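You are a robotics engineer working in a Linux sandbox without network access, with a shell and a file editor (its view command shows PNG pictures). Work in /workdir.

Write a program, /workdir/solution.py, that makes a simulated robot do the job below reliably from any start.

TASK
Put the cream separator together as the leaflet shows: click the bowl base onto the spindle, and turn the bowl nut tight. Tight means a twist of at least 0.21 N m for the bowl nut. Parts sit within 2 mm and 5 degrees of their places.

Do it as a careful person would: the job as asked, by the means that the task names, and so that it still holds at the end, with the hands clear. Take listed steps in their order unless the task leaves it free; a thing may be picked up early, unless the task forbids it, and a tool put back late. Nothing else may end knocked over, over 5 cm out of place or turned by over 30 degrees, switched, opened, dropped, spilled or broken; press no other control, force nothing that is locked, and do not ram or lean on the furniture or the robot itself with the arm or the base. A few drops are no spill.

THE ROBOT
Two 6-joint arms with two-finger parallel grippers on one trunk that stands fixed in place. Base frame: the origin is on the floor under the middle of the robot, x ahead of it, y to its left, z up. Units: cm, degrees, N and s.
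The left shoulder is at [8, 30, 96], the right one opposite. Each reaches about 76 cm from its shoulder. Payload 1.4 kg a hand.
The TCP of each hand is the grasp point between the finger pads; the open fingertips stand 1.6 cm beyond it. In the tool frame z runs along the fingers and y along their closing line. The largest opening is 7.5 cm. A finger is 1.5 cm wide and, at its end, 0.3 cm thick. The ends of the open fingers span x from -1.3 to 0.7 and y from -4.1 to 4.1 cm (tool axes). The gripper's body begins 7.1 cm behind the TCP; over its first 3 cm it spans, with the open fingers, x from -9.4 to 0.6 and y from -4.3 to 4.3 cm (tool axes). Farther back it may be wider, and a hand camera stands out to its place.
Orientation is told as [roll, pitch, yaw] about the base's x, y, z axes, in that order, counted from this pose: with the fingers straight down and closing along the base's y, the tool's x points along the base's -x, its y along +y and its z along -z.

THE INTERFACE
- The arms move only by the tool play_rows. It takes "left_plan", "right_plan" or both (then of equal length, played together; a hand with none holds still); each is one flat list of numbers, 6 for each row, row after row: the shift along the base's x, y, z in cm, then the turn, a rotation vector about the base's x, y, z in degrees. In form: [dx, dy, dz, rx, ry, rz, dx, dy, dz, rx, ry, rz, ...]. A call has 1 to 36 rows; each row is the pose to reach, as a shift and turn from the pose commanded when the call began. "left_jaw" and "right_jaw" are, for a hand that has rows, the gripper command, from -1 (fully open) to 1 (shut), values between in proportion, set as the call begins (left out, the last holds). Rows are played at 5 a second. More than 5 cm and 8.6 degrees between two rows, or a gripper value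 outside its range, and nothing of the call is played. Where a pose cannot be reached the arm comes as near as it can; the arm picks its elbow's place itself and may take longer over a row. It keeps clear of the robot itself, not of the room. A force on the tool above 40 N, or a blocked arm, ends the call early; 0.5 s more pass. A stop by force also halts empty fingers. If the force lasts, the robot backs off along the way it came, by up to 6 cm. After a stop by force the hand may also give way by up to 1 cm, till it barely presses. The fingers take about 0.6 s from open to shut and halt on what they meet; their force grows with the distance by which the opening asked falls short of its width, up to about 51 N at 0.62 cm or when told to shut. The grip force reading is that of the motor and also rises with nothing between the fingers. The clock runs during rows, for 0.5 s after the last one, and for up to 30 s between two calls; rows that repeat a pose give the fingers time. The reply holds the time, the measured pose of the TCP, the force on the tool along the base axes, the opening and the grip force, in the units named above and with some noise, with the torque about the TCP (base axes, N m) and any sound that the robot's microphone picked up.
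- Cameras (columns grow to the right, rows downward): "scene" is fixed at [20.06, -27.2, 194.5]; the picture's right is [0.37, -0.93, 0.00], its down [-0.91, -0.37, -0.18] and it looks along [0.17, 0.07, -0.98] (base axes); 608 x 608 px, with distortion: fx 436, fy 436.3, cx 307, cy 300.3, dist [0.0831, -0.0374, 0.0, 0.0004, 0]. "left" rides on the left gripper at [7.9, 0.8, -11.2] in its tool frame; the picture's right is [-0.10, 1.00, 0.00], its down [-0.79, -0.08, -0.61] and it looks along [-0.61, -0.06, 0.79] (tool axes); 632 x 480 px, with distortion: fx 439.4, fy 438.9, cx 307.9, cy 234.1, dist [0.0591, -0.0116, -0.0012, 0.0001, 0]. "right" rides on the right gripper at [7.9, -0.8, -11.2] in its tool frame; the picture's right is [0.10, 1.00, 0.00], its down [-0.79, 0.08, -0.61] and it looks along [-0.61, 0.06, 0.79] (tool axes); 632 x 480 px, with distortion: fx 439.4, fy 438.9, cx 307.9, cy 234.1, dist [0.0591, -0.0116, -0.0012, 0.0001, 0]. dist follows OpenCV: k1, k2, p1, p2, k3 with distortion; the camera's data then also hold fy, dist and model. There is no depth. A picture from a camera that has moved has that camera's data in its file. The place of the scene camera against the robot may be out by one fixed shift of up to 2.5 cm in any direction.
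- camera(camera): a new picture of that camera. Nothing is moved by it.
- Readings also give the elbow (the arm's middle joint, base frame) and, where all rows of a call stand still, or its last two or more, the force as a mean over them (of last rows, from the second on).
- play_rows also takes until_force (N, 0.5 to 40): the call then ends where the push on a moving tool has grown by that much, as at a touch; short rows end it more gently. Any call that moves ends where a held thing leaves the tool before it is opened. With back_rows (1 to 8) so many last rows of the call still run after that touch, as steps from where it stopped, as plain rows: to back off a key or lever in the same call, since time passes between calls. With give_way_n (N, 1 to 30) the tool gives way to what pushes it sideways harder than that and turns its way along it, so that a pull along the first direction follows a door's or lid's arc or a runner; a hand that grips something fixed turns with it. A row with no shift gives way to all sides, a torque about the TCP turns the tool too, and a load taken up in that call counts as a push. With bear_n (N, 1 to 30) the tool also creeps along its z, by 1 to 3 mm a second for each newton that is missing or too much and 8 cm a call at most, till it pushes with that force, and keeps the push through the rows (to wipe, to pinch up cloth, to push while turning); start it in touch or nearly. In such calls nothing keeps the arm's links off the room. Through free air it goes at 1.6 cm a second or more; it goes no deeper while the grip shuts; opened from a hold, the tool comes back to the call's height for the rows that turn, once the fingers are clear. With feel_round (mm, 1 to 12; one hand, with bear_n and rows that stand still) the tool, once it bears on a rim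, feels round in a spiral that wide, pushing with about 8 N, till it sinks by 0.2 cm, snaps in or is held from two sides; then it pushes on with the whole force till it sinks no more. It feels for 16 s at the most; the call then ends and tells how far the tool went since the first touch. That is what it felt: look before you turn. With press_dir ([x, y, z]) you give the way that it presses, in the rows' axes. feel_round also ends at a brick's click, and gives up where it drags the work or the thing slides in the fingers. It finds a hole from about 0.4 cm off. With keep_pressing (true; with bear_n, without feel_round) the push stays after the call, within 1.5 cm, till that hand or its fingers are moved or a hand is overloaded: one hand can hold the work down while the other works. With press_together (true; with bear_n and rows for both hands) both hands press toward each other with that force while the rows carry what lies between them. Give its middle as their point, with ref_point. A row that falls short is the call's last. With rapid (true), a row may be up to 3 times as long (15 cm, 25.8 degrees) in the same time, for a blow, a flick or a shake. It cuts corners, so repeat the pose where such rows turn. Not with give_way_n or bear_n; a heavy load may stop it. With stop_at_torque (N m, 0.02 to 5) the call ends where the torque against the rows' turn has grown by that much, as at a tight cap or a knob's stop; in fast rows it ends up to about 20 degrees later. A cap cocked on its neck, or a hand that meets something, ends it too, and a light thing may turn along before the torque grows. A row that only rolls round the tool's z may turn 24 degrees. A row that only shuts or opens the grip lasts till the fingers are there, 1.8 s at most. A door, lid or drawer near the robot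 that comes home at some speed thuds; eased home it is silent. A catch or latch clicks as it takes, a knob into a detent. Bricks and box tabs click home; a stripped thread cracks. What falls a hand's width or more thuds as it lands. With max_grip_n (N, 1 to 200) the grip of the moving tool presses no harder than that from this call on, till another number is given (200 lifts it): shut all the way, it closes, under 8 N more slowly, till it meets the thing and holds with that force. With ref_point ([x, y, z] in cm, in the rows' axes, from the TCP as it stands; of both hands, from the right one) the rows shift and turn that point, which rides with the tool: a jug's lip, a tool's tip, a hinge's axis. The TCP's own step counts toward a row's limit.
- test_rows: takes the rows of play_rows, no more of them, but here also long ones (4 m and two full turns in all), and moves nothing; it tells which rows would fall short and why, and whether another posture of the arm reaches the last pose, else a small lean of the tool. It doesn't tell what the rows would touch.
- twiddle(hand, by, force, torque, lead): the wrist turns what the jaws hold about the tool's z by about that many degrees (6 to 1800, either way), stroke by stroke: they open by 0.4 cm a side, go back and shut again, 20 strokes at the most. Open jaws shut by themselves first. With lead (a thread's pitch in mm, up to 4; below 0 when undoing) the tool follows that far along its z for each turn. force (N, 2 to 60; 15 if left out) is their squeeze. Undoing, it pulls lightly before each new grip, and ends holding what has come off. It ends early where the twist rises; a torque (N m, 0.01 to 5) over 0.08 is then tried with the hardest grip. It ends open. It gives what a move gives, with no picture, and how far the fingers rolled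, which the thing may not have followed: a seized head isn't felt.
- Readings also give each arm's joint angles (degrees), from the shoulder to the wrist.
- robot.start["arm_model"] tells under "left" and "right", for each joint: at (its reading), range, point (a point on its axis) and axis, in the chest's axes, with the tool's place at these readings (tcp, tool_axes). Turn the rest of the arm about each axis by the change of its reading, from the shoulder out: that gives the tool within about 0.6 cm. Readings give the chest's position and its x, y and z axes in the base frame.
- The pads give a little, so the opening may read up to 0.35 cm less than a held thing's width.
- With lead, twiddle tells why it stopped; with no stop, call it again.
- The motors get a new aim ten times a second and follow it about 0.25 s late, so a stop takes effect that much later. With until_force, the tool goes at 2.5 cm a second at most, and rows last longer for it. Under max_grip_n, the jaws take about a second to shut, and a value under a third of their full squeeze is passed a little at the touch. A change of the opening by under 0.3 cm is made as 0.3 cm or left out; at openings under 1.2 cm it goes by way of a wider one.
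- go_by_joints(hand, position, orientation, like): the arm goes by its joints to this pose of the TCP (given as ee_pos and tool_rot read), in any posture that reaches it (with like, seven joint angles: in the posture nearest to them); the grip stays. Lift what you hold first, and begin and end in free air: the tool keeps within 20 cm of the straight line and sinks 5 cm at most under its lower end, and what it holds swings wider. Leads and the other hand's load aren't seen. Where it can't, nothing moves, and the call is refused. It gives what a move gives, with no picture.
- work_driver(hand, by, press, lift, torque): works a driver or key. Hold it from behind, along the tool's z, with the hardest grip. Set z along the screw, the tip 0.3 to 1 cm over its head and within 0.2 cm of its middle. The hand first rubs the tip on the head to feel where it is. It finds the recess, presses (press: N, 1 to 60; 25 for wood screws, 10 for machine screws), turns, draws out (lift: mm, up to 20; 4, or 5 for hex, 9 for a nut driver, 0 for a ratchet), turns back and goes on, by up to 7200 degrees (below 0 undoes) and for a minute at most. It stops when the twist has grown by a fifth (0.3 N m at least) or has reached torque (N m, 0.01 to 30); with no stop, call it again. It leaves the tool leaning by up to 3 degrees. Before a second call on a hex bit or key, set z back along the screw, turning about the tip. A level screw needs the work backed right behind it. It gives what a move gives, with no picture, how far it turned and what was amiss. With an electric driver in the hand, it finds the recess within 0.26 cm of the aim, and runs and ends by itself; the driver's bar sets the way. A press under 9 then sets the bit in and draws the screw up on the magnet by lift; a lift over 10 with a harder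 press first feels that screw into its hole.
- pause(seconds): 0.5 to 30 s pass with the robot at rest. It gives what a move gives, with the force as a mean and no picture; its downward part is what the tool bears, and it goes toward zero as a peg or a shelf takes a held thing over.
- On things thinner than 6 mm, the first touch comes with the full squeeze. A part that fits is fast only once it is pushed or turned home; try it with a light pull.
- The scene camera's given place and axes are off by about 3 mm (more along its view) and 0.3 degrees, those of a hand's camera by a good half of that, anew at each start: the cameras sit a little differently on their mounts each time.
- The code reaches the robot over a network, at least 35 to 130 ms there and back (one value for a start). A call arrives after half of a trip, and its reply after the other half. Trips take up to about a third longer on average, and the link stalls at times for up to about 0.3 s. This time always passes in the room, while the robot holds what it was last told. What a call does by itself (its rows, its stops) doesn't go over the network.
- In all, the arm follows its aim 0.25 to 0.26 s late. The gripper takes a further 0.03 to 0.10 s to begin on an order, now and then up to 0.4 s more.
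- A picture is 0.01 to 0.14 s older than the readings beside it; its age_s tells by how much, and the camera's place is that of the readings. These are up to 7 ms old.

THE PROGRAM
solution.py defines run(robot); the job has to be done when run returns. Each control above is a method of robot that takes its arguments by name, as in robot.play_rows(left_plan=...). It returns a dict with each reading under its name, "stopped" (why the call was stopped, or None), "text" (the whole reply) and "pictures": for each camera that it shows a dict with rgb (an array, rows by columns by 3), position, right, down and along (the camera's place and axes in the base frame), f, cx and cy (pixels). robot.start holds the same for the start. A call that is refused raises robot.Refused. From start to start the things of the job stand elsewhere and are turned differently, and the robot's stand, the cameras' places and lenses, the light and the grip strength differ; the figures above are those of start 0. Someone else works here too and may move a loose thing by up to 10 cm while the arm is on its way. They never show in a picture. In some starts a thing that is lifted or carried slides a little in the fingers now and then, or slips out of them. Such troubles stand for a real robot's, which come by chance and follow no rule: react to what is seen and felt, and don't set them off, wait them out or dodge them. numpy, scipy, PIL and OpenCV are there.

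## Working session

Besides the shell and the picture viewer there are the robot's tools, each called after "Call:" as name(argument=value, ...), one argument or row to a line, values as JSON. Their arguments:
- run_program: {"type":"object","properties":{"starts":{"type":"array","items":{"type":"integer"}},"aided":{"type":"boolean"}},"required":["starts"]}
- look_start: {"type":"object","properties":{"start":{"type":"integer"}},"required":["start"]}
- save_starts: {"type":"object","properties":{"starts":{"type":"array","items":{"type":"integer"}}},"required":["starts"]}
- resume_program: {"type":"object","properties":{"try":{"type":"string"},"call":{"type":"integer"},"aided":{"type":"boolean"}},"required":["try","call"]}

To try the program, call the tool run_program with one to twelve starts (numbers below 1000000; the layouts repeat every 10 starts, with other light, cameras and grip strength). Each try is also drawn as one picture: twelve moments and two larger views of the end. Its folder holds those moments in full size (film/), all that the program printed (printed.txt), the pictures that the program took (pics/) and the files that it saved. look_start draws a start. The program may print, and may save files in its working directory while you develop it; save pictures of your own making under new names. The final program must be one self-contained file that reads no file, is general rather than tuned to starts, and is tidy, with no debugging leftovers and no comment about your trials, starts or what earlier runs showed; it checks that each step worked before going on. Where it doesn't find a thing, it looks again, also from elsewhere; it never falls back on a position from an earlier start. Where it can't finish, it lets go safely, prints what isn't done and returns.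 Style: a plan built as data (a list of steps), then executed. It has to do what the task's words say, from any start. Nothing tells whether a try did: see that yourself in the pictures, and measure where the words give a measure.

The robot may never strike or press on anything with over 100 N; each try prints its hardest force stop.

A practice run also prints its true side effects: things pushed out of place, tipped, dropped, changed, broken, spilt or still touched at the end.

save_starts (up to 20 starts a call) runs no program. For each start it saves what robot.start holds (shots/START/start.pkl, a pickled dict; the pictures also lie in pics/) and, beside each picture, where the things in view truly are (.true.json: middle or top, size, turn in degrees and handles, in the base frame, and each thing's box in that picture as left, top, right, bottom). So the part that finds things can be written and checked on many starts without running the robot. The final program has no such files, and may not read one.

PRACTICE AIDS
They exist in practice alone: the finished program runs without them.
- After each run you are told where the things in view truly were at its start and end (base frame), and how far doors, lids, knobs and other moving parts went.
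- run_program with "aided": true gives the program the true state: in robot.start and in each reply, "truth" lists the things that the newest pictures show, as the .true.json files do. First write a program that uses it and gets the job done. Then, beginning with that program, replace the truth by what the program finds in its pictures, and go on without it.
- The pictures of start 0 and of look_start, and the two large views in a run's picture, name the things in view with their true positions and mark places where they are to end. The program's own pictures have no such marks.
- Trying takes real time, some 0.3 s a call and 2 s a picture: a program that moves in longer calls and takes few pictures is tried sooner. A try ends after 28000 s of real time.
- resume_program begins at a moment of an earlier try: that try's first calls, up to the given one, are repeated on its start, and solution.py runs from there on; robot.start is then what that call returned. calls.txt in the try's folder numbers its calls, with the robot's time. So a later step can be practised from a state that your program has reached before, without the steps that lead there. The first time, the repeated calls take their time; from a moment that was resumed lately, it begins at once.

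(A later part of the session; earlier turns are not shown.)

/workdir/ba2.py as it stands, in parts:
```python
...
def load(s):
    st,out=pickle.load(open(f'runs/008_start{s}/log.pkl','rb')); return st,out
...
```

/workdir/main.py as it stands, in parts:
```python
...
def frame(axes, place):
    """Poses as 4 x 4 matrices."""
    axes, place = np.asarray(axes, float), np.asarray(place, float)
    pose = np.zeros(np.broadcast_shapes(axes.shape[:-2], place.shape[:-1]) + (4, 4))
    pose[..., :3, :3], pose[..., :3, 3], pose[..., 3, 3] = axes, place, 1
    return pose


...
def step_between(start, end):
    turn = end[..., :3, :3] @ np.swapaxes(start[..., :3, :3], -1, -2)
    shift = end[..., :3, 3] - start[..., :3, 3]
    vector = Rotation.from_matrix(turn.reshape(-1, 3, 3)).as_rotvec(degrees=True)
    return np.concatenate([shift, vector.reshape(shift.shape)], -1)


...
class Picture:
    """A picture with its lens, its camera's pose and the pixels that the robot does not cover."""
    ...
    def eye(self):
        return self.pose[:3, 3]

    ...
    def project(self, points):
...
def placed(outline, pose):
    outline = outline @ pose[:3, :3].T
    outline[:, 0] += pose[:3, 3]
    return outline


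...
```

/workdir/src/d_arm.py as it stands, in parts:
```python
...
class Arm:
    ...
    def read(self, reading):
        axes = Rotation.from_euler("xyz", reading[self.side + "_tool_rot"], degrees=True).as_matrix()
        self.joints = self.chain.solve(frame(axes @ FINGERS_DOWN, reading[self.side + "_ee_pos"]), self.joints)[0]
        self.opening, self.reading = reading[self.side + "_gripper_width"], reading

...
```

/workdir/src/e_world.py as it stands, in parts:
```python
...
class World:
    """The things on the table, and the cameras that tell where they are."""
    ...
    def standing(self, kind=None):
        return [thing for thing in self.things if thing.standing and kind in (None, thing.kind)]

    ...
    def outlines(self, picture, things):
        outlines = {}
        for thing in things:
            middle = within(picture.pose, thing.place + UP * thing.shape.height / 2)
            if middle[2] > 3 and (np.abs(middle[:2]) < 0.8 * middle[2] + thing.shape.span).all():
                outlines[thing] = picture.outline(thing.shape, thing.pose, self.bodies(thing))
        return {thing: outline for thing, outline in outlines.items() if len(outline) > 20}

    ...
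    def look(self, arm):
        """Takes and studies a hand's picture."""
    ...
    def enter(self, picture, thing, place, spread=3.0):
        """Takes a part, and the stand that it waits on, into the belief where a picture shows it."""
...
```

```bash
cd /workdir && cat src/d_arm.py src/e_world.py
```

```text
# ---------------------------------------------------------------- the arms

class Belief:
    """One Gaussian over everything uncertain: the arms' flaws, the scene camera's and the things' places."""

    def __init__(self):
        self.mean, self.cov = np.zeros(0), np.zeros((0, 0))

    def add(self, mean, cov):
        cells = np.arange(len(mean)) + len(self.mean)
        self.mean, self.cov = np.append(self.mean, mean), np.pad(self.cov, (0, len(mean)))
        self.cov[np.ix_(cells, cells)] = cov
        return cells

    def blur(self, cells, spread, keep=1.0):
        self.mean[cells] *= keep
        self.cov[cells] *= keep
        self.cov[:, cells] *= keep
        self.cov[cells, cells] += np.square(spread)

    def set(self, cells, mean, spread, like=None):
        """Gives cells a new value that is as sure as other cells are, less a spread of its own."""
        self.cov[cells] = 0 if like is None else self.cov[like]
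        self.cov[:, cells] = 0 if like is None else self.cov[:, like]
        self.mean[cells] = mean
        self.blur(cells, spread)


class Chain:
    """An arm's geometry.

    Its flaws are a shift and turn at each joint and at the tool, a drift of the tool, and how far the
    joints sag under the arm's weight.
    """
    WEIGHTS = ((1, 1.2), (2, 1.0), (3, 0.5), (5, 0.8))

    def __init__(self, start, side):
        model = start["arm_model"][side]
        chest = frame(squared_up(start["chest axes"]), start["chest position"])
        real = [i for i, axis in enumerate(model["axis"]) if any(axis)]
        self.home, self.limits = np.array(model["at"])[real], np.array(model["range"], float)[real]
        self.limits[2, 0] = max(self.limits[2, 0], 15)
        axes = np.array(model["axis"])[real] @ chest[:3, :3].T
        self.axes = axes / length(axes)[:, None]
        self.pivots = carry(chest, np.vstack([np.array(model["point"])[real], model["tcp"]]))
        self.tool = frame(chest[:3, :3] @ squared_up(model["tool_axes"]), self.pivots[6])

    def doubt(self):
        """The covariance of the flaws before anything is seen."""
        cov = np.diag(np.square([.5, .5, .6, .7, .7, .7] + [.1, .1, .1, .25, .25, .25] * 5
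                                + [.15, .15, .15, 1, 1, 1] + list(DRIFT) + [0, .12, .2, .5, .5, 0]))
        for i, axis in enumerate(self.axes):
            cov[6 * i + 3:6 * i + 6, 6 * i + 3:6 * i + 6] += np.outer(axis, axis) * 1.7 ** 2
        return cov

    def links(self, joints, flaws=None):
        """How the pieces before each joint, and the tool, are moved from where they are in the model."""
        def about(turn, pivot, shift=0):
            return frame(turn, pivot - turn @ pivot + shift)

        if flaws is not None:
            joints = joints + flaws[48:] * self.loads(joints)
            bends = flaws[:42].reshape(7, 6)
        turns = spin(self.axes * (joints - self.home)[..., None])
        motion, motions = np.broadcast_to(np.eye(4), joints.shape[:-1] + (4, 4)), []
        for i, pivot in enumerate(self.pivots):
            if flaws is not None:
                motion = motion @ about(spin(bends[i, 3:]), pivot, bends[i, :3])
            motions.append(motion)
            if i < 6:
                motion = motion @ about(turns[..., i, :, :], pivot)
        return np.stack(motions, -3)

    def hinges(self, links):
        pivots = (links[..., :3, :3] @ self.pivots[..., None])[..., 0] + links[..., :3, 3]
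        return pivots, (links[..., :6, :3, :3] @ self.axes[..., None])[..., 0]

    def loads(self, joints):
        """The torque of the arm's weight about each joint, N m."""
        pivots, axes = self.hinges(self.links(joints))
        total = 0
        for i, mass in self.WEIGHTS:
            levers = pivots[..., i:i + 2, :].mean(-2, keepdims=True) - pivots[..., :6, :]
            total = total + (np.cross(levers, -0.098 * mass * UP) * axes).sum(-1) * (np.arange(6) <= i)
        return total

    def pose(self, joints, flaws=None):
        pose = self.links(joints, flaws)[..., 6, :, :] @ self.tool
        return pose if flaws is None else nudged(pose, flaws[42:48])

    def rates(self, joints):
        """The tool's shift and turn for a degree of each joint, one joint to a row."""
        pivots, axes = self.hinges(self.links(joints))
        return np.concatenate([np.radians(np.cross(axes, pivots[..., 6:, :] - pivots[..., :6, :])), axes], -1)

    def flaw_rates(self, joints, flaws):
        """How each flaw shifts and turns the tool about the base's origin, one flaw to a row."""
        links = self.links(joints, flaws)
        pivots, axes = self.hinges(links)
        rows = []
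        for turn, pivot in zip([*links[:, :3, :3], np.eye(3)], [*pivots, pivots[6]]):
            rows += [np.c_[turn.T, np.zeros((3, 3))], np.c_[np.radians(np.cross(pivot, turn.T)), turn.T]]
        rows.append(np.c_[np.radians(np.cross(pivots[:6], axes)), axes] * self.loads(joints)[:, None])
        return np.vstack(rows)

    def solve(self, poses, seed, flaws=None):
        """The joints for tool poses, and how far short they fall."""
        joints = np.broadcast_to(seed, poses.shape[:-2] + (6,)).astype(float)
        weight = np.array([1, 1, 1, .35, .35, .35])
        for _ in range(25):
            miss = step_between(self.pose(joints, flaws), poses) * weight
            if length(miss).max() < 1e-3:
                break
            rates = self.rates(joints) * weight
            normal = rates @ np.swapaxes(rates, -1, -2) + 1e-4 * np.eye(6)
            step = np.linalg.solve(normal, rates @ miss[..., None])[..., 0]
            held = (joints <= self.limits[:, 0]) & (step < 0) | (joints >= self.limits[:, 1]) & (step > 0)
            step = np.linalg.solve(normal + 1e3 * held[..., None] * np.eye(6), rates @ miss[..., None])[..., 0]
            step /= np.maximum(np.abs(step).max(-1, keepdims=True) / 25, 1)
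            joints = np.clip(joints + step, *self.limits.T)
        return joints, length(miss)


DRIFT = np.array([.05, .05, .05, .1, .1, .1])
LAG = np.array([.29, .81, .31, .39, .40, .33])      # degrees by which friction keeps each joint behind
STIFFNESS = np.array([80, 80, 80, 10, 10, 10])      # N m for a radian
SIDEWAYS = [0, 4, 5]                                # the joints that rest while the tool goes up or down
FULL_OPENING = 7.5
# A finger in the tool frame, with y counted from its pad: its outline as the hand's camera sees it ...
FINGER_LINES = [[(.71, 2.37, -5), (.70, .74, -1.1), (.70, .26, 1.6), (.69, 0, 1.59)],
                [(-.44, 0, 1.6), (-1.73, 0, .12), (-3.66, 0, -2.8)]]
# ... and its sections: z, least x and thickness. Its greatest x is the same all along.
FINGER_SECTIONS = np.array([(1.6, -.5, .28), (0, -2, .55), (-1.1, -3.1, .75), (-2.8, -4.8, 1.45), (-4.6, -9, 2.2),
                            (-6.2, -9, 2.6)])
FINGER_BACK = 0.7


def finger_points(opening, heights):
    """The corners of both fingers' sections at heights along the tool's z: finger, height, corner, xyz."""
    back, thickness = (np.interp(heights, FINGER_SECTIONS[::-1, 0], FINGER_SECTIONS[::-1, i]) for i in (1, 2))
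    corners = [np.stack(np.broadcast_arrays(x, opening / 2 + y, heights), -1)
               for x in (FINGER_BACK, (FINGER_BACK + back) / 2, back) for y in (0, thickness)]
    return np.stack(corners, 1) * np.array([[1, 1, 1], [1, -1, 1]])[:, None, None]


class Stopped(Trouble):
    """A move that the robot ended early."""


class Arm:
    """One arm with its camera. Poses are true ones, as far as the belief knows the arm's flaws."""

    def __init__(self, robot, side, belief):
        self.robot, self.side, self.belief = robot, side, belief
        self.chain = Chain(robot.start, side)
        self.cells = belief.add(np.zeros(54), self.chain.doubt())
        self.joints = self.chain.home
        self.read(robot.start)
        self.mount = np.linalg.inv(self.chain.pose(self.joints)) @ Picture(robot.start["pictures"][side]).pose
        self.fingers, self.finger_fits = np.eye(4), []
        self.wish, self.aim, self.looked = (self.joints.copy() for _ in range(3))
        self.ways, self.bias, self.strain = np.zeros((3, 6))
        self.load, self.hold = None, None

    @property
    def flaws(self):
        return self.belief.mean[self.cells]

    def read(self, reading):
        axes = Rotation.from_euler("xyz", reading[self.side + "_tool_rot"], degrees=True).as_matrix()
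        self.joints = self.chain.solve(frame(axes @ FINGERS_DOWN, reading[self.side + "_ee_pos"]), self.joints)[0]
        self.opening, self.reading = reading[self.side + "_gripper_width"], reading

    def pose(self, joints=None):
        return self.chain.pose(self.joints if joints is None else joints, self.flaws) @ self.fingers

    def azimuth(self, place):
        return bearing(place - self.chain.pivots[0])

    def distance(self, place):
        return length((place - self.chain.pivots[0])[..., :2])

    def solve(self, poses):
        seed = np.tile([0., 30, 80, 30, 90, 0], poses.shape[:-2] + (1,))
        away = poses[..., :3, 3] - self.chain.pivots[0]
        seed[..., 0] = np.degrees(np.arctan2(away[..., 1], away[..., 0]))
        return self.chain.solve(poses @ np.linalg.inv(self.fingers), seed, self.flaws)

    def reaches(self, poses):
        """The joints for poses, and which of these lie well within the arm's range."""
        joints, short = self.solve(poses)
        room = np.minimum(joints - self.chain.limits[:, 0], self.chain.limits[:, 1] - joints).min(-1)
        return joints, (short < 0.02) & (room > 6)

    # The camera

    def camera_pose(self):
        return self.chain.pose(self.joints, self.flaws) @ self.mount

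    def camera_rates(self):
        return self.chain.flaw_rates(self.joints, self.flaws)

    def snap(self):
        """A new picture, with the gripper marked in it."""
        picture = Picture(self.robot.camera(camera=self.side)["pictures"][self.side])
        self.joints = self.chain.solve(picture.pose @ np.linalg.inv(self.mount), self.joints)[0]
        keep = math.exp(-length(self.joints - self.looked) / 25)
        self.belief.blur(self.cells[42:48], DRIFT * math.sqrt(1.3 - keep ** 2), keep)
        self.belief.blur(self.cells[5:6], 0.08)
        self.looked = self.joints
        picture.pose = self.mount
        if self.load is None and len(self.finger_fits) < 6:
            self.find_fingers(picture)
        for finger in carry(self.fingers, finger_points(self.opening, FINGER_SECTIONS[:, 0]).reshape(-1, 3)).reshape(2, -1, 6, 3):
            for pair in zip(finger, finger[1:]):
                picture.cover(np.vstack(pair), 3)
        rail = np.array([[FINGER_BACK, y, z] for y in (-7, 7) for z in (-6.0, -9.5)])
        picture.cover(carry(self.fingers, rail), 4)
        picture.pose = self.camera_pose()
        return picture

    def find_fingers(self, picture):
        """Measures where the fingers truly are before the camera."""
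        rows = []
        for line, side in itertools.product(FINGER_LINES, (1, -1)):
            ends = (np.array(line) + [0, self.opening / 2, 0]) * [1, side, 1]
            for start, end in zip(ends, ends[1:]):
                count = max(3, int(length(end - start) / 0.12))
                places = start + np.outer((np.arange(count) + 0.5) / count, end - start)
                rows.append(np.stack(np.broadcast_arrays(places, end - start), 1))
        outline, firmness = np.concatenate(rows), np.diag(1 / np.square([.2, .2, .2, .05, .05, .05]))
        pose = self.fingers
        for reach in (12, 9, 6, 4, 3, 2, 2):
            info, draw, share = picture.pull(placed(outline, pose), reach, pose[:3, 3])
            pose = nudged(pose, np.linalg.solve(info + firmness, draw - firmness @ step_between(np.eye(4), pose)))
        if share > 0.55:
            self.finger_fits.append(step_between(np.eye(4), pose))
            self.fingers = nudged(np.eye(4), np.median(self.finger_fits, 0))

    def spheres(self, opening):
        """Spheres (x, y, z, radius in the tool frame) that hold the hand, its camera and the wrist."""
        fingers = finger_points(opening, np.array([1.6, 1.1, .5, 0, -.6, -1.2, -2, -2.8, -3.7, -4.6, -6.2]))
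        fingers = fingers.reshape(-1, 3)
        palm = [(x, y, -7.2, 1.0) for x in np.arange(-8.6, 0.1, 1.2) for y in np.arange(-4.8, 4.9, 1.2)]
        wrist = [(-4.4, 0, z, 5.5) for z in (-12.5, -16, -20, -24)]
        rod = [(*(self.mount[:3, 3] * [share, share, 1]), 1.2) for share in (0, .2, .4, .6, .8)]
        return np.vstack([np.c_[fingers, 0.05 * (1.6 - fingers[:, 2])], palm, wrist, rod, [*self.mount[:3, 3], 2.4]])

    # Moves

    def play(self, path, **options):
        """Plays rows of joint angles, each sent ahead by the lag that friction will cause."""
        for first in range(0, len(path), 36):
            aims = []
            for joints in path[first:first + 36]:
                self.ways = np.clip(self.ways + (joints - self.wish) / 0.15, -1, 1)
                self.wish = joints
                aims.append(joints + LAG * self.ways + self.bias + self.strain)
            self.send(np.array(aims), **options)

    def send(self, aims, **options):
        rows = step_between(self.chain.pose(self.aim), self.chain.pose(aims))
        self.read(self.robot.play_rows(**{self.side + "_plan": rows.ravel().tolist()}, **options))
        self.aim = aims[-1]
        if self.reading["stopped"]:
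            self.wish, self.aim = self.joints, self.joints + self.bias
            self.ways, self.strain = np.zeros((2, 6))
            raise Stopped(self.reading["stopped"])

    def ramp(self, stations, pace=3.0):
        """Rows through joint stations, no more than the pace in centimetres apart."""
        rows = []
        for start, end in zip(stations, stations[1:]):
            way = np.abs(end - start) @ length(self.chain.rates((start + end) / 2)[:, :3])
            turn = np.abs(end - start).sum()
            poses = self.chain.pose(np.linspace(start, end, 2 + int(max(way / 8, turn / 15))))
            steps = step_between(poses[:-1], poses[1:])
            longest = max(length(steps[:, :3]).max(), length(steps[:, 3:]).max() / 2)
            rows += list(np.linspace(start, end, 1 + max(1, math.ceil(longest * len(steps) / pace)))[1:])
        return np.array(rows)

    def run_up(self, pose):
        """The joints from which the tool comes down to a pose with every joint well under way."""
        goal, above = self.solve(raised(pose, np.array([0, 2.5])))[0]
        lead = above - goal
        lead[SIDEWAYS] = -1
        return goal + np.sign(lead) * np.maximum(np.abs(lead), 1.4)

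    def settle(self, pose, below=0.0, within_cm=0.06, point=np.zeros(3)):
        """Comes to a pose from above, again and again, till a point of the tool is truly over its place.

        The resting joints are set for the pose a height below, as they will not follow a short way down.
        """
        goal, lower = self.solve(raised(pose, np.array([0, -below])))[0]
        goal[SIDEWAYS] = lower[SIDEWAYS]
        start = self.run_up(pose)
        for attempt in range(8):
            self.play(np.vstack([self.ramp([self.wish, start], 1.5), np.linspace(start, goal, 6), goal]))
            self.bias += np.clip(goal - self.joints, -1, 1) * max(0.8 - 0.2 * attempt, 0.35)
            miss = carry(self.pose(), point) - carry(self.pose(goal), point)
            if length(miss * [1, 1, 0.3]) < within_cm * (1 + 0.12 * attempt):
                break
        log("  settle", attempt + 1, miss, "bias", self.bias)  # DEV

    def slide(self, goal, pace=0.5):
        """Goes straight up or down to a pose with the resting joints slack."""
        start = self.pose(self.wish)
        way = step_between(start, goal)
        count = max(2, math.ceil(length(way[:3]) / pace))
        path = self.solve(nudged(start, np.outer(np.arange(1, count + 1) / count, way)))[0]
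        path[:, SIDEWAYS] = self.wish[SIDEWAYS]
        self.ways[SIDEWAYS] = 0
        self.play(np.vstack([path, path[-1]]))

    def jaws(self, opening, force=200, rows=4):
        """Sets the fingers to an opening, pressing no harder than the force."""
        command = float(np.clip(1 - 2 * opening / FULL_OPENING, -1, 1))
        self.send(np.tile(self.aim, (rows, 1)), max_grip_n=force, **{self.side + "_jaw": command})

    def press(self, force, rows=5):
        """Bears on what the tool touches with a force in base axes, by aiming each joint beyond it."""
        torques = np.degrees(self.chain.rates(self.wish)[:, :3]) / 100 @ force
        strain = np.degrees(torques / STIFFNESS)
        rows = max(rows, math.ceil(np.abs(strain - self.strain).max() / 3))
        aims = self.aim + np.outer(np.minimum(np.arange(1, rows + 3) / rows, 1), strain - self.strain)
        self.strain = strain
        self.send(aims)


# ---------------------------------------------------------------- what is known of the table

class Thing:
    """A part or a stand: where the belief has it, and whether it stands there."""

    def __init__(self, belief, kind):
        self.belief, self.kind, self.shape = belief, kind, SHAPES[kind]
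        self.cells = belief.add(np.zeros(4), np.zeros((4, 4)))
        self.standing, self.fitted, self.stand = False, False, None

    @property
    def place(self):
        return self.belief.mean[self.cells[:3]]

    @property
    def yaw(self):
        return self.belief.mean[self.cells[3]]

    @property
    def pose(self):
        return upright(self.place, self.yaw)

    def put(self, place, yaw, spread, like=None):
        self.belief.set(self.cells, np.append(place, yaw), spread, like and like.cells)
        self.standing = True


class SceneCamera:
    def __init__(self, robot, belief):
        self.robot, self.belief = robot, belief
        self.given = Picture(robot.start["pictures"]["scene"]).pose
        self.cells = belief.add(np.zeros(6), np.diag(np.square([1.3, 1.3, 1.3, .25, .25, .25])))

    def camera_pose(self):
        return nudged(self.given, self.belief.mean[self.cells])

    def camera_rates(self):
        turns = np.radians(np.cross(self.camera_pose()[:3, 3], np.eye(3)))
        return np.block([[np.eye(3), np.zeros((3, 3))], [turns, np.eye(3)]])

    def snap(self):
        picture = Picture(self.robot.camera(camera="scene")["pictures"]["scene"])
        picture.pose = self.camera_pose()
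        return picture


class World:
    """The things on the table, and the cameras that tell where they are."""

    def __init__(self, robot):
        self.belief = Belief()
        self.arms = [Arm(robot, side, self.belief) for side in HANDS]
        self.scene = SceneCamera(robot, self.belief)
        self.things = []

    def add(self, kind):
        self.things.append(Thing(self.belief, kind))
        return self.things[-1]

    def standing(self, kind=None):
        return [thing for thing in self.things if thing.standing and kind in (None, thing.kind)]

    def bodies(self, *but):
        """The shapes and poses of everything that stands or is held."""
        held = [(arm.load.shape, arm.pose() @ arm.hold) for arm in self.arms if arm.load and arm.load not in but]
        return held + [(thing.shape, thing.pose) for thing in self.standing() if thing not in but]

    def rates(self, camera, camera_rates, thing, pivot):
        """How each cell of the belief shifts and turns a thing, about a pivot, before a camera."""
        rates = np.zeros((6, len(self.belief.mean)))
        rates[[0, 1, 2, 5], thing.cells] = 1
        shifts, turns = camera_rates[:, :3], camera_rates[:, 3:]
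        rates[:, camera.cells] = -np.c_[shifts + np.radians(np.cross(turns, pivot)), turns].T
        return rates

    def outlines(self, picture, things):
        outlines = {}
        for thing in things:
            middle = within(picture.pose, thing.place + UP * thing.shape.height / 2)
            if middle[2] > 3 and (np.abs(middle[:2]) < 0.8 * middle[2] + thing.shape.span).all():
                outlines[thing] = picture.outline(thing.shape, thing.pose, self.bodies(thing))
        return {thing: outline for thing, outline in outlines.items() if len(outline) > 20}

    def line_up(self, picture, camera, things):
        """Moves the belief to where the things roughly show, by the largest group of matches that agree."""
        belief, camera_rates, sightings = self.belief, camera.camera_rates(), []
        for thing in things:
            middle = thing.place + UP * thing.shape.height / 2
            slopes = (picture.project(middle + 0.01 * np.eye(3)) - picture.project(middle)).T * 100
            rates = slopes @ self.rates(camera, camera_rates, thing, middle)[:3]
            doubt = math.sqrt(np.trace(rates @ belief.cov @ rates.T))
            if doubt > 2.5 and thing.shape.radius:
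                shifts, scores = picture.match([(thing.shape, thing.pose)], min(2.5 * doubt + 4, 110), self.bodies(thing))
                if scores.max() > SURE:
                    sightings.append((scores.max(), rates, shifts[scores.argmax()], 1.5 * picture.shrink_at(middle)))
        sightings.sort(key=lambda sighting: -sighting[0])
        groups = [(0, 0)]
        for seed in range(min(len(sightings), 5)):
            change, cov, worth = np.zeros(len(belief.mean)), belief.cov, 0
            for score, rates, shift, noise in [sightings[seed], *sightings[:seed], *sightings[seed + 1:]]:
                firmness = np.linalg.inv(rates @ cov @ rates.T + noise ** 2 * np.eye(2))
                miss = shift - rates @ change
                if miss @ firmness @ miss < 14:
                    gain = cov @ rates.T @ firmness
                    change, cov, worth = change + gain @ miss, cov - gain @ rates @ cov, worth + score
            groups.append((worth, change))
        belief.mean = belief.mean + max(groups, key=lambda group: group[0])[1]

    def study(self, picture, camera, trust=1.0):
        """Updates the belief by a picture. Returns, for each thing in view, the share of its outline on edges."""
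        belief, prior = self.belief, self.belief.mean.copy()
        outlines = self.outlines(picture, self.standing())
        self.line_up(picture, camera, sorted(outlines, key=lambda thing: -len(outlines[thing]))[:10])
        for reach in (6, 4, 3, 2, 2):
            picture.pose, camera_rates = camera.camera_pose(), camera.camera_rates()
            if reach in (6, 3):
                outlines = self.outlines(picture, self.standing())
            info, draw, shares = np.zeros(belief.cov.shape), np.zeros(len(prior)), {}
            for thing, outline in outlines.items():
                own_info, own_draw, shares[thing] = picture.pull(placed(outline, thing.pose), reach, thing.place)
                if reach > 2 or shares[thing] > 0.3:
                    rates = self.rates(camera, camera_rates, thing, thing.place)
                    info, draw = info + trust * rates.T @ own_info @ rates, draw + trust * rates.T @ own_draw
            cov = np.linalg.solve(np.eye(len(prior)) + belief.cov @ info, belief.cov)
            belief.mean = prior + cov @ (draw + info @ (belief.mean - prior))
        if shares and np.average(list(shares.values()), weights=[len(o) for o in outlines.values()]) > 0.36:
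            belief.cov = (cov + cov.T) / 2
        else:
            log("  picture not matched", {t.kind: round(s, 2) for t, s in shares.items()})  # DEV
            belief.mean, shares = prior, {}
        picture.pose = camera.camera_pose()
        return shares

    def look(self, arm):
        """Takes and studies a hand's picture."""
        for thing in self.standing():
            self.belief.blur(thing.cells, [.004, .004, .002, .02])
        picture = arm.snap()
        before = arm.pose()  # DEV
        shares = self.study(picture, arm)
        log("  look", arm.side, "jump", step_between(before, arm.pose()), {t.kind[-5:]: round(s, 2) for t, s in shares.items()}); dev_picture(self, picture)  # DEV
        return picture, shares

    def enter(self, picture, thing, place, spread=3.0):
        """Takes a part, and the stand that it waits on, into the belief where a picture shows it."""
        shape = thing.shape
        thing.put(place, facing(picture, shape, place) if shape.blocks else 0, [spread, spread, .03, 4])
        kind, height = STANDS.get(thing.kind, (None, 0))
        if kind and place[2] > TABLE + height / 2:
            thing.stand = thing.stand or self.add(kind)
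            foot = place - UP * height
            yaw = 0 if SHAPES[kind].radius else facing(picture, SHAPES[kind], foot)
            thing.stand.put(foot, yaw, [.06, .06, .03, 4], thing)
        else:
            thing.stand = None

    def clearance(self, poses, spheres, *but):
        """How far spheres of the tool frame keep from the table and the standing things, for each tool pose."""
        points = carry(poses, spheres[:, :3])
        gaps = points[..., 2] - TABLE
        for thing in self.standing():
            local = within(thing.pose, points)
            near = (length(local[..., :2]) < thing.shape.span + spheres[:, 3] + 4) & (
                local[..., 2] < thing.shape.height + spheres[:, 3] + 4)
            if thing not in but and near.any():
                gaps[near] = np.minimum(gaps[near], thing.shape.clearance(local[near]))
        return (gaps - spheres[:, 3]).min(-1)
```

View /workdir/start0/pics/000_scene.png

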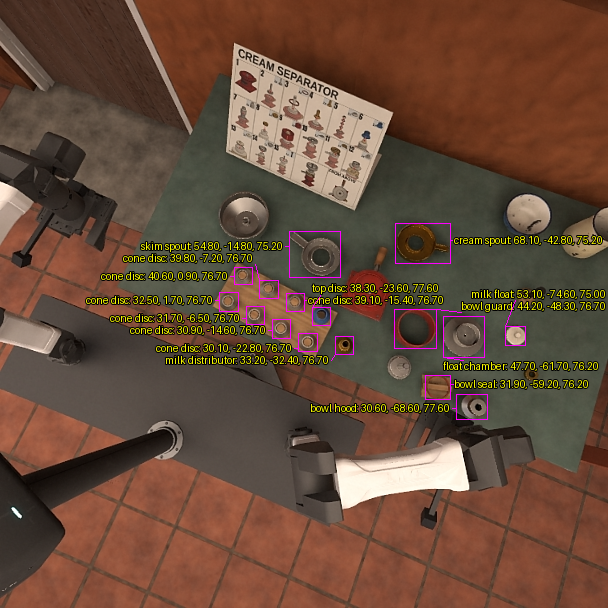

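```bash
cd /workdir && cat t_find.py tile.py solution.py devlib.py; ls runs; ls runs/010_start21; python3 - <<'E'
import pickle
g=pickle.load(open('gt.pkl','rb'))
print(type(g), list(g)[:12])
k=list(g)[1]; print(g[k])
E
```

```text
import pickle,time,sys
from main import *
KINDS=[k for k in SHAPES if k not in('holder','peg','seal stand')]; GT=pickle.load(open('gt.pkl','rb'))
for s in(25,29): GT[s][0]=('drive unit',np.array([57.5,-12,74]))
for s in map(int,sys.argv[1:]):
    st,out=pickle.load(open(f'runs/010_start{s}/log.pkl','rb')); c=out[0][2]; p=Picture(c['pictures']['scene']); t=time.time(); txt=''
    H={k:search(p,k,TABLE+STANDS.get(k,(0,0))[1],(20,-85),(86,47)) for k in KINDS}
    G=share_out(KINDS+['cone disc']*6,H,[]); Y={x['name']:x['yaw'] for x in c['truth']}
    for k,pl in G:
        e=min(length(pl-g) for n,g in GT[s] if n==k); sc=[a for a,b in H[k] if b is pl][0]
        if e>1.5 or sc<.5: txt+=f' {k} {sc:.2f}'+(f' OFF {e:.1f}' if e>1.5 else '')
    D=dict(G); txt+=' | yaw %d '%facing(p,SHAPES['drive unit'],D['drive unit'])+' '.join('%d'%wrap(facing(p,SHAPES[k],D[k])-Y[k]) for k in('skim spout','cream spout'))+' %d'%((facing(p,SHAPES['seal stand'],D['bowl seal']-2*UP)-Y['bowl seal'])%180)
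    print(s,round(time.time()-t),len(G),txt)
import sys, cv2, numpy as np
def tile(ims, cols, out=None, labels=None):
    h=max(i.shape[0] for i in ims); w=max(i.shape[1] for i in ims)
    rows=(len(ims)+cols-1)//cols
    T=np.zeros((rows*h,cols*w,3),np.uint8)
    for k,i in enumerate(ims):
        if i.ndim==2: i=cv2.cvtColor(i,cv2.COLOR_GRAY2BGR)
        y,x=(k//cols)*h,(k%cols)*w
        T[y:y+i.shape[0],x:x+i.shape[1]]=i
        if labels: cv2.putText(T,str(labels[k]),(x+3,y+14),0,0.5,(0,255,255),1)
    if out: cv2.imwrite(out,T)
    return T
if __name__=='__main__':
    out=sys.argv[1]; cols=int(sys.argv[2]); sc=float(sys.argv[3])
    fs=sys.argv[4:]
    tile([cv2.resize(cv2.imread(f),None,fx=sc,fy=sc,interpolation=cv2.INTER_AREA if sc<1 else cv2.INTER_CUBIC) for f in fs],cols,out,[f.split('/')[-1][:-4] if 'shots' not in f else f.split('/')[1] for f in fs])
import sys; sys.path.insert(0,'/workdir')
from devlib import *
def run(robot):
    out=[]; A={h:J(robot,h) for h in('left','right')}
    def goq(h,q):
        a=A[h]; q0=a.q.copy(); n=max(1,math.ceil(np.abs(q-q0).max()/100))
        for k in range(1,n+1): r=a.go(q0+(q-q0)*k/n,hold=2)
        return r
    park={h:np.array([s*70,0,90,80,90,0.]) for h,s in(('left',1),('right',-1))}
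    for h in A: r=goq(h,park[h])
    sc=robot.camera(camera='scene'); out.append(('scene',r,sc))
    tr=sc['truth']; tr=tr['scene'] if isinstance(tr,dict) and 'scene' in tr else tr
    things=tr['things'] if isinstance(tr,dict) else tr
    dx=np.mean([t['centre'][0] for t in things if t['name']=='cone disc'])
    if dx<40: h='right'; views=[((50,-22,100),35),((62,-16,90),45)]
    else: h='left'; views=[((55,18,100),40),((68,13,90),52)]
    for p,pt in views:
        q,e=A[h].A.ik(np.array(p,float),tool(az(h,p),pt),A[h].q); r=goq(h,q); out.append((h,r,robot.camera(camera=h)))
    goq(h,A[h].A.ik(np.array(views[0][0],float),tool(az(h,views[0][0]),views[0][1]),A[h].q)[0])
    pickle.dump((robot.start,out),open('log.pkl','wb'))
import numpy as np, cv2, pickle, json, math
from scipy.spatial.transform import Rotation as Rot
R0=np.diag([-1.,1,-1])
def rpy2R(rpy): return Rot.from_euler('xyz',rpy,degrees=True).as_matrix()@R0
class Dev:
    def __init__(s,robot):
        s.r=robot; s.last=robot.start; s.log=[]
    def pose(s,h): return np.array(s.last[h+'_ee_pos']), rpy2R(s.last[h+'_tool_rot'])
    def rel(s,h,d,rv=(0,0,0),step=3.0,rstep=7.0,hold=1,**kw):
        d=np.array(d,float); rv=np.array(rv,float)
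        n=max(1,math.ceil(np.linalg.norm(d)/step),math.ceil(np.linalg.norm(rv)/rstep))
        rows=[np.r_[d,rv]*(i+1)/n for i in range(n)]+[np.r_[d,rv]]*hold
        s.last=s.r.play_rows(**{h+'_plan':[float(x) for x in np.ravel(rows)]},**kw)
        if s.last['stopped']: print('STOP',s.last['stopped'])
        return s.last
    def go(s,h,p,rpy,**kw):
        p0,Rc=s.pose(h); R=rpy2R(rpy) if np.ndim(rpy)==1 else rpy
        s.rel(h,np.array(p)-p0,Rot.from_matrix(R@Rc.T).as_rotvec(degrees=True),**kw)
        print(h,'go',np.round(p,1),'->',s.last[h+'_ee_pos'],s.last[h+'_tool_rot'],s.last[h+'_joint angles'],s.last[h+'_ft_force'])
    def snap(s,c,tag=''):
        r=s.r.camera(camera=c); s.log.append((tag,c,r)); return r
    def save(s): pickle.dump(s.log,open('log.pkl','wb'))
from kin import *
CAM={'left':np.array([7.9,.8,-11.2]),'right':np.array([7.9,-.8,-11.2])}
J1={'left':np.array([6,30.]),'right':np.array([6,-30.])}
def az(h,X): return math.degrees(math.atan2(X[1]-J1[h][1],X[0]-J1[h][0]))
def view(h,X,pitch,dist,dyaw=0,roll=0,aim=(0,0,1.5)):
    R=tool(az(h,X)+dyaw,pitch,roll); u=np.array(aim)-CAM[h]; u/=np.linalg.norm(u)
    return np.array(X)-R@(CAM[h]+u*dist),R
class J:
    def __init__(s,robot,h):
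        s.r=robot; s.h=h; s.A=Arm(robot.start,h); s.q=s.A.q0.copy(); s.log=[]
    def go(s,q,tag='',hold=0,n=None,**kw):
        p0,R0_=s.A.fk(s.q); p1,R1=s.A.fk(q)
        n=n or max(1,math.ceil(np.abs(q-s.q).max()/4)); rows=[]
        for k in list(range(1,n+1))+[n]*hold:
            p,R=s.A.fk(s.q+(q-s.q)*k/n); rows+=[*(p-p0),*Rot.from_matrix(R@R0_.T).as_rotvec(degrees=True)]
        r=s.r.play_rows(**{s.h+'_plan':[float(x) for x in rows]},**kw); s.q=np.array(q)
        if r['stopped']: print(tag,r['stopped'])
        s.log.append((tag,s.q.copy(),r)); return r
002_start1
003_start2
004_start2
005_start2
006_start2
007_start2
008_start12
008_start2
008_start22
009_start2
010_start20
010_start21
010_start23
010_start24
010_start25
010_start26
010_start27
010_start28
010_start29
010_start32
calls.txt
film
film.png
log.pkl
pics
printed.txt
solution.py
<class 'dict'> [20, 21, 32, 23, 24, 25, 26, 27, 28, 29]
[('drive unit', array([ 57.51624296, -13.27269104,  74.        ])), ('bowl base', array([ 39.69006769, -28.34634903,  74.        ])), ('bowl seal', array([ 41.36301261, -37.60902237,  76.        ])), ('milk distributor', array([ 39.24873037, -20.83403148,  74.        ])), ('cone disc', array([42.20868901, 25.69843031, 76.1       ])), ('cone disc', array([42.29084999, 17.47866906, 76.1       ])), ('cone disc', array([42.36046809,  9.33409129, 76.1       ])), ('cone disc', array([42.41466674,  1.28732282, 76.1       ])), ('cone disc', array([50.30535827, 25.71885269, 76.1       ])), ('cone disc', array([50.3740691 , 17.59650621, 76.1       ])), ('cone disc', array([50.44348931,  9.45335786, 76.1       ])), ('top disc', array([50.51367936,  1.31035531, 76.1       ])), ('bowl hood', array([ 39.25709505, -48.12469226,  74.        ])), ('bowl nut', array([ 47.64382631, -59.6526832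 ,  74.        ])), ('bowl guard', array([ 53.70065467, -28.38850512,  74.        ])), ('skim spout', array([64.45447618,  1.17180685, 74.        ])), ('cream spout', array([ 72.51653141, -27.23624313,  74.        ])), ('float chamber', array([ 53.75088009, -41.58416317,  74.        ])), ('milk float', array([ 59.00067558, -54.74405769,  74.        ])), ('milk tank', array([67.5121131 , 23.36939807, 74.        ])), ('tank stopper', array([ 72.90122531, -43.93001633,  74.67      ]))]
```

```bash
cd /workdir && cat > devpre.py <<'E'

# ---------------------------------------------------------------- DEV
import pickle, time, os, traceback
np.set_printoptions(precision=2, suppress=True, linewidth=220)
DEV = {"n": 0, "file": None, "pics": True, "t": 0, "calls": 0, "dir": "."}
def log(*a):
    if DEV["file"] is None:
        DEV["file"] = open(DEV["dir"] + "/log.txt", "w")
    print("%d|%.0f" % (DEV["calls"], DEV["t"]), *[round(float(x), 2) if isinstance(x, (float, np.floating)) else x for x in a], file=DEV["file"], flush=True)
def dev_picture(world, picture, extra=()):
    DEV["n"] += 1
    if not DEV["pics"]:
        return
    im = cv2.resize(np.ascontiguousarray(picture.rgb[..., ::-1]), None, fx=2, fy=2, interpolation=cv2.INTER_CUBIC)
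    def dots(points, colour):
        for x, y in picture.project(points) * 2 + .5:
            cv2.circle(im, (int(x * 8), int(y * 8)), 6, colour, -1, cv2.LINE_AA, 3)
    for thing, outline in world.outlines(picture, world.standing()).items():
        dots(placed(outline, thing.pose)[:, 0], (0, 255, 0))
    held = [(a.load.shape, a.pose() @ a.hold) for a in world.arms if a.load]
    for shape, pose in held + list(extra):
        dots(placed(picture.outline(shape, pose, []), pose)[:, 0], (255, 0, 255))
    os.makedirs(DEV["dir"] + "/dev", exist_ok=True)
    cv2.imwrite(DEV["dir"] + "/dev/%03d.jpg" % DEV["n"], im, [cv2.IMWRITE_JPEG_QUALITY, 80])
    log("   picture", DEV["n"])
E
cat > build.py <<'E'
import glob,re,sys
src=''.join(open(f).read() for f in sorted(glob.glob('/workdir/src/*.py'))).rstrip()+'\n'
open('/workdir/main.py','w').write(src+open('/workdir/devpre.py').read())
if 'dev' in sys.argv: open('/workdir/solution.py','w').write(src+open('/workdir/devpre.py').read()+open('/workdir/devrun.py').read())
if 'final' in sys.argv: open('/workdir/solution.py','w').write(''.join(l for l in src.splitlines(True) if not l.rstrip().endswith('# DEV')))
E
python3 build.py; cat > t_study.py <<'E'
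import pickle,time,sys
from main import *
s=int(sys.argv[1]); st,out=pickle.load(open(f'runs/008_start{s}/log.pkl','rb'))
P=pickle.load(open(f'poses{s}.pkl','rb')); GT=pickle.load(open('gt.pkl','rb'))[32]
DEV['dir']='/workdir/v'; DEV['pics']='pics' in sys.argv
class R:
    start=st
    def camera(s,camera): return s.next
r=R(); w=World(r); A={a.side:a for a in w.arms}
sc=Picture(pickle.load(open('runs/010_start32/log.pkl','rb'))[1][0][2]['pictures']['scene'])
for k,p in GT: w.enter(sc,w.add(k),p+[1.,-1,0])
for i,(h,q,mv,cam) in enumerate(out):
    if i%int(sys.argv[2]): continue
    r.next=cam; a=A[h]; a.read(mv); t=time.time(); before=a.pose(); pic,sh=w.look(a)
    e=step_between(frame(P[i][1],P[i][2]),pic.pose) if P[i] is not None else 0
    print(i,h,'%.1fs'%(time.time()-t),'jump',step_between(before,a.pose()),len(sh),'%.2f'%np.mean(list(sh.values()) or [0]),'vs',e)
for t in w.things: print(t.kind,t.place,round(t.yaw,1),np.sqrt(w.belief.cov[t.cells,t.cells]))
print([step_between(np.eye(4),a.fingers) for a in w.arms])
E
OMP_NUM_THREADS=1 python3 t_study.py 2 5 pics
```

```text
0 right 1.1s jump [ 0.49 -1.04 -0.1  -0.27 -0.1  -1.58] 12 0.45 vs [ 0.38 -0.63 -0.52 -1.65 -0.84  0.15]
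5 right 0.9s jump [-0.03 -0.56  0.48  0.35  0.35 -0.16] 8 0.67 vs [ 0.23 -1.2  -0.12 -1.02 -0.86  0.4 ]
10 right 0.6s jump [ 0.22  0.69  0.28  1.13 -0.47 -1.29] 7 0.69 vs [-0.31 -0.71  0.09 -0.78 -0.79 -1.29]
15 right 1.0s jump [-0.05 -0.54  0.07  0.41  0.8  -0.5 ] 9 0.65 vs [ 0.25 -1.4   0.03 -0.61 -0.38 -1.47]
20 right 0.7s jump [ 0.06  0.03  0.01  0.21 -0.02  0.03] 12 0.65 vs [ 0.06 -0.47 -0.21 -0.84 -0.47 -1.58]
25 right 0.6s jump [ 0.15  0.09 -0.13  0.4   0.08  0.  ] 7 0.63 vs [ 0.43 -1.11 -0.16 -0.6  -0.38 -1.51]
30 right 0.7s jump [ 0.13 -0.18  0.07  0.13  0.2  -0.19] 11 0.66 vs [-0.33 -0.55  0.07 -0.49 -0.3  -1.83]
35 right 0.6s jump [ 0.1  -0.23 -0.06  0.03  0.03 -0.25] 6 0.69 vs [ 1.   -1.07 -0.15 -0.47 -0.07 -1.77]
40 right 0.9s jump [ 0.06 -0.19  0.1   0.14 -0.08 -0.3 ] 9 0.64 vs [ 0.71 -1.42 -0.25 -0.07 -0.24 -1.76]
45 left 2.2s jump [ 1.51 -0.92  0.4   1.21 -2.55 -1.04] 17 0.62 vs [ 2.12 -1.64 -0.16 -0.11  0.32 -1.24]
50 left 0.9s jump [ 0.04  0.35 -0.02 -0.07 -0.39 -0.03] 14 0.67 vs [ 0.84 -1.    0.02 -0.04  0.04 -1.06]
55 left 0.9s jump [-0.06 -0.12 -0.11 -0.33 -0.07 -0.25] 13 0.66 vs [ 1.04 -1.12 -0.03  0.01 -0.03 -1.16]
60 left 0.6s jump [-0.1  -0.06 -0.02 -0.21  0.07 -0.06] 13 0.64 vs [ 1.46 -1.1  -0.11 -0.06  0.14 -1.32]
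65 left 0.5s jump [-0.16 -0.06 -0.03 -0.17  0.17 -0.3 ] 9 0.74 vs [ 0.77 -0.96 -0.04  0.07 -0.12 -1.01]
70 left 0.4s jump [ 0.02  0.21 -0.03 -0.12 -0.02  0.23] 15 0.58 vs [ 1.01 -0.98  0.04  0.07  0.09 -1.31]
75 left 0.3s jump [-0.07 -0.16 -0.09  0.09  0.19 -0.18] 5 0.63 vs [ 1.33 -1.31 -0.04  0.23  0.19 -0.83]
80 left 0.3s jump [-0.14  0.   -0.05 -0.1  -0.02 -0.15] 8 0.75 vs [ 0.83 -0.99  0.02  0.   -0.01 -1.13]
85 left 0.4s jump [ 0.12  0.22 -0.04  0.06 -0.05  0.27] 7 0.71 vs [ 0.82 -1.39 -0.04  1.96 -0.06 -1.2 ]
drive unit [ 58.84 -14.43  74.01] 2.8 [0.32 0.46 0.02 0.66]
bowl base [ 42.07 -29.41  74.  ] 0.0 [0.37 0.38 0.02 4.  ]
bowl seal [ 43.32 -39.29  76.  ] 0.6 [0.41 0.38 0.02 3.05]
seal stand [ 43.33 -39.3   74.01] -14.9 [0.42 0.39 0.04 2.29]
milk distributor [ 48.54 -13.24  74.01] 0.0 [0.32 0.4  0.02 4.  ]
cone disc [43.72 22.18 76.09] 0.0 [0.38 0.38 0.02 4.  ]
peg [43.72 22.18 73.99] 0.0 [0.38 0.39 0.04 5.66]
cone disc [43.72 14.01 76.1 ] 0.0 [0.35 0.38 0.02 4.  ]
peg [43.72 14.01 74.  ] 0.0 [0.35 0.39 0.04 5.66]
cone disc [43.48  5.68 76.09] -0.0 [0.33 0.38 0.02 4.  ]
peg [43.48  5.68 73.99] -0.0 [0.33 0.39 0.04 5.66]
cone disc [43.75 -2.31 76.1 ] 0.0 [0.32 0.38 0.02 4.  ]
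peg [43.77 -2.31 74.  ] 0.0 [0.32 0.38 0.04 5.66]
cone disc [52.17 22.12 76.1 ] 0.0 [0.38 0.42 0.02 4.  ]
peg [52.16 22.12 74.  ] 0.0 [0.38 0.42 0.04 5.66]
cone disc [51.9  14.04 76.09] 0.0 [0.35 0.42 0.02 4.  ]
peg [51.9  14.04 73.99] 0.0 [0.35 0.42 0.04 5.66]
cone disc [43.49  5.69 76.09] 0.0 [0.33 0.38 0.02 4.  ]
peg [43.49  5.69 73.99] 0.0 [0.33 0.39 0.04 5.66]
top disc [51.92 -2.29 76.08] -0.0 [0.32 0.42 0.02 4.  ]
peg [51.92 -2.29 73.98] -0.0 [0.32 0.42 0.04 5.66]
bowl hood [ 42.7  -49.42  74.01] -0.0 [0.47 0.38 0.03 4.  ]
bowl nut [ 39.07 -59.38  74.  ] -0.0 [0.53 0.37 0.03 4.  ]
bowl guard [ 54.45 -29.42  74.01] 0.1 [0.37 0.43 0.02 4.  ]
skim spout [67.25  2.3  74.01] 80.1 [0.32 0.51 0.02 0.64]
cream spout [ 70.15 -29.09  73.99] -82.4 [0.37 0.53 0.02 0.61]
float chamber [ 57.34 -43.06  74.01] 0.0 [0.43 0.45 0.02 4.  ]
milk float [ 53.31 -58.98  73.98] 0.0 [0.53 0.44 0.03 4.  ]
milk tank [65.1  24.19 74.01] -0.0 [0.39 0.49 0.02 4.  ]
tank stopper [ 69.04 -46.25  74.69] 0.0 [0.45 0.52 0.03 4.  ]
holder [ 69.03 -46.26  74.02] -0.0 [0.45 0.52 0.03 5.66]
[array([-0.26,  0.03,  0.04, -0.  ,  0.  ,  0.  ]), array([-0.11,  0.03, -0.33,  0.  ,  0.  , -0.  ])]
```

```bash
cd /workdir && python3 tile.py v/t.jpg 2 0.7 v/dev/001.jpg v/dev/002.jpg v/dev/007.jpg v/dev/014.jpg
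```

```text
(no output)
```

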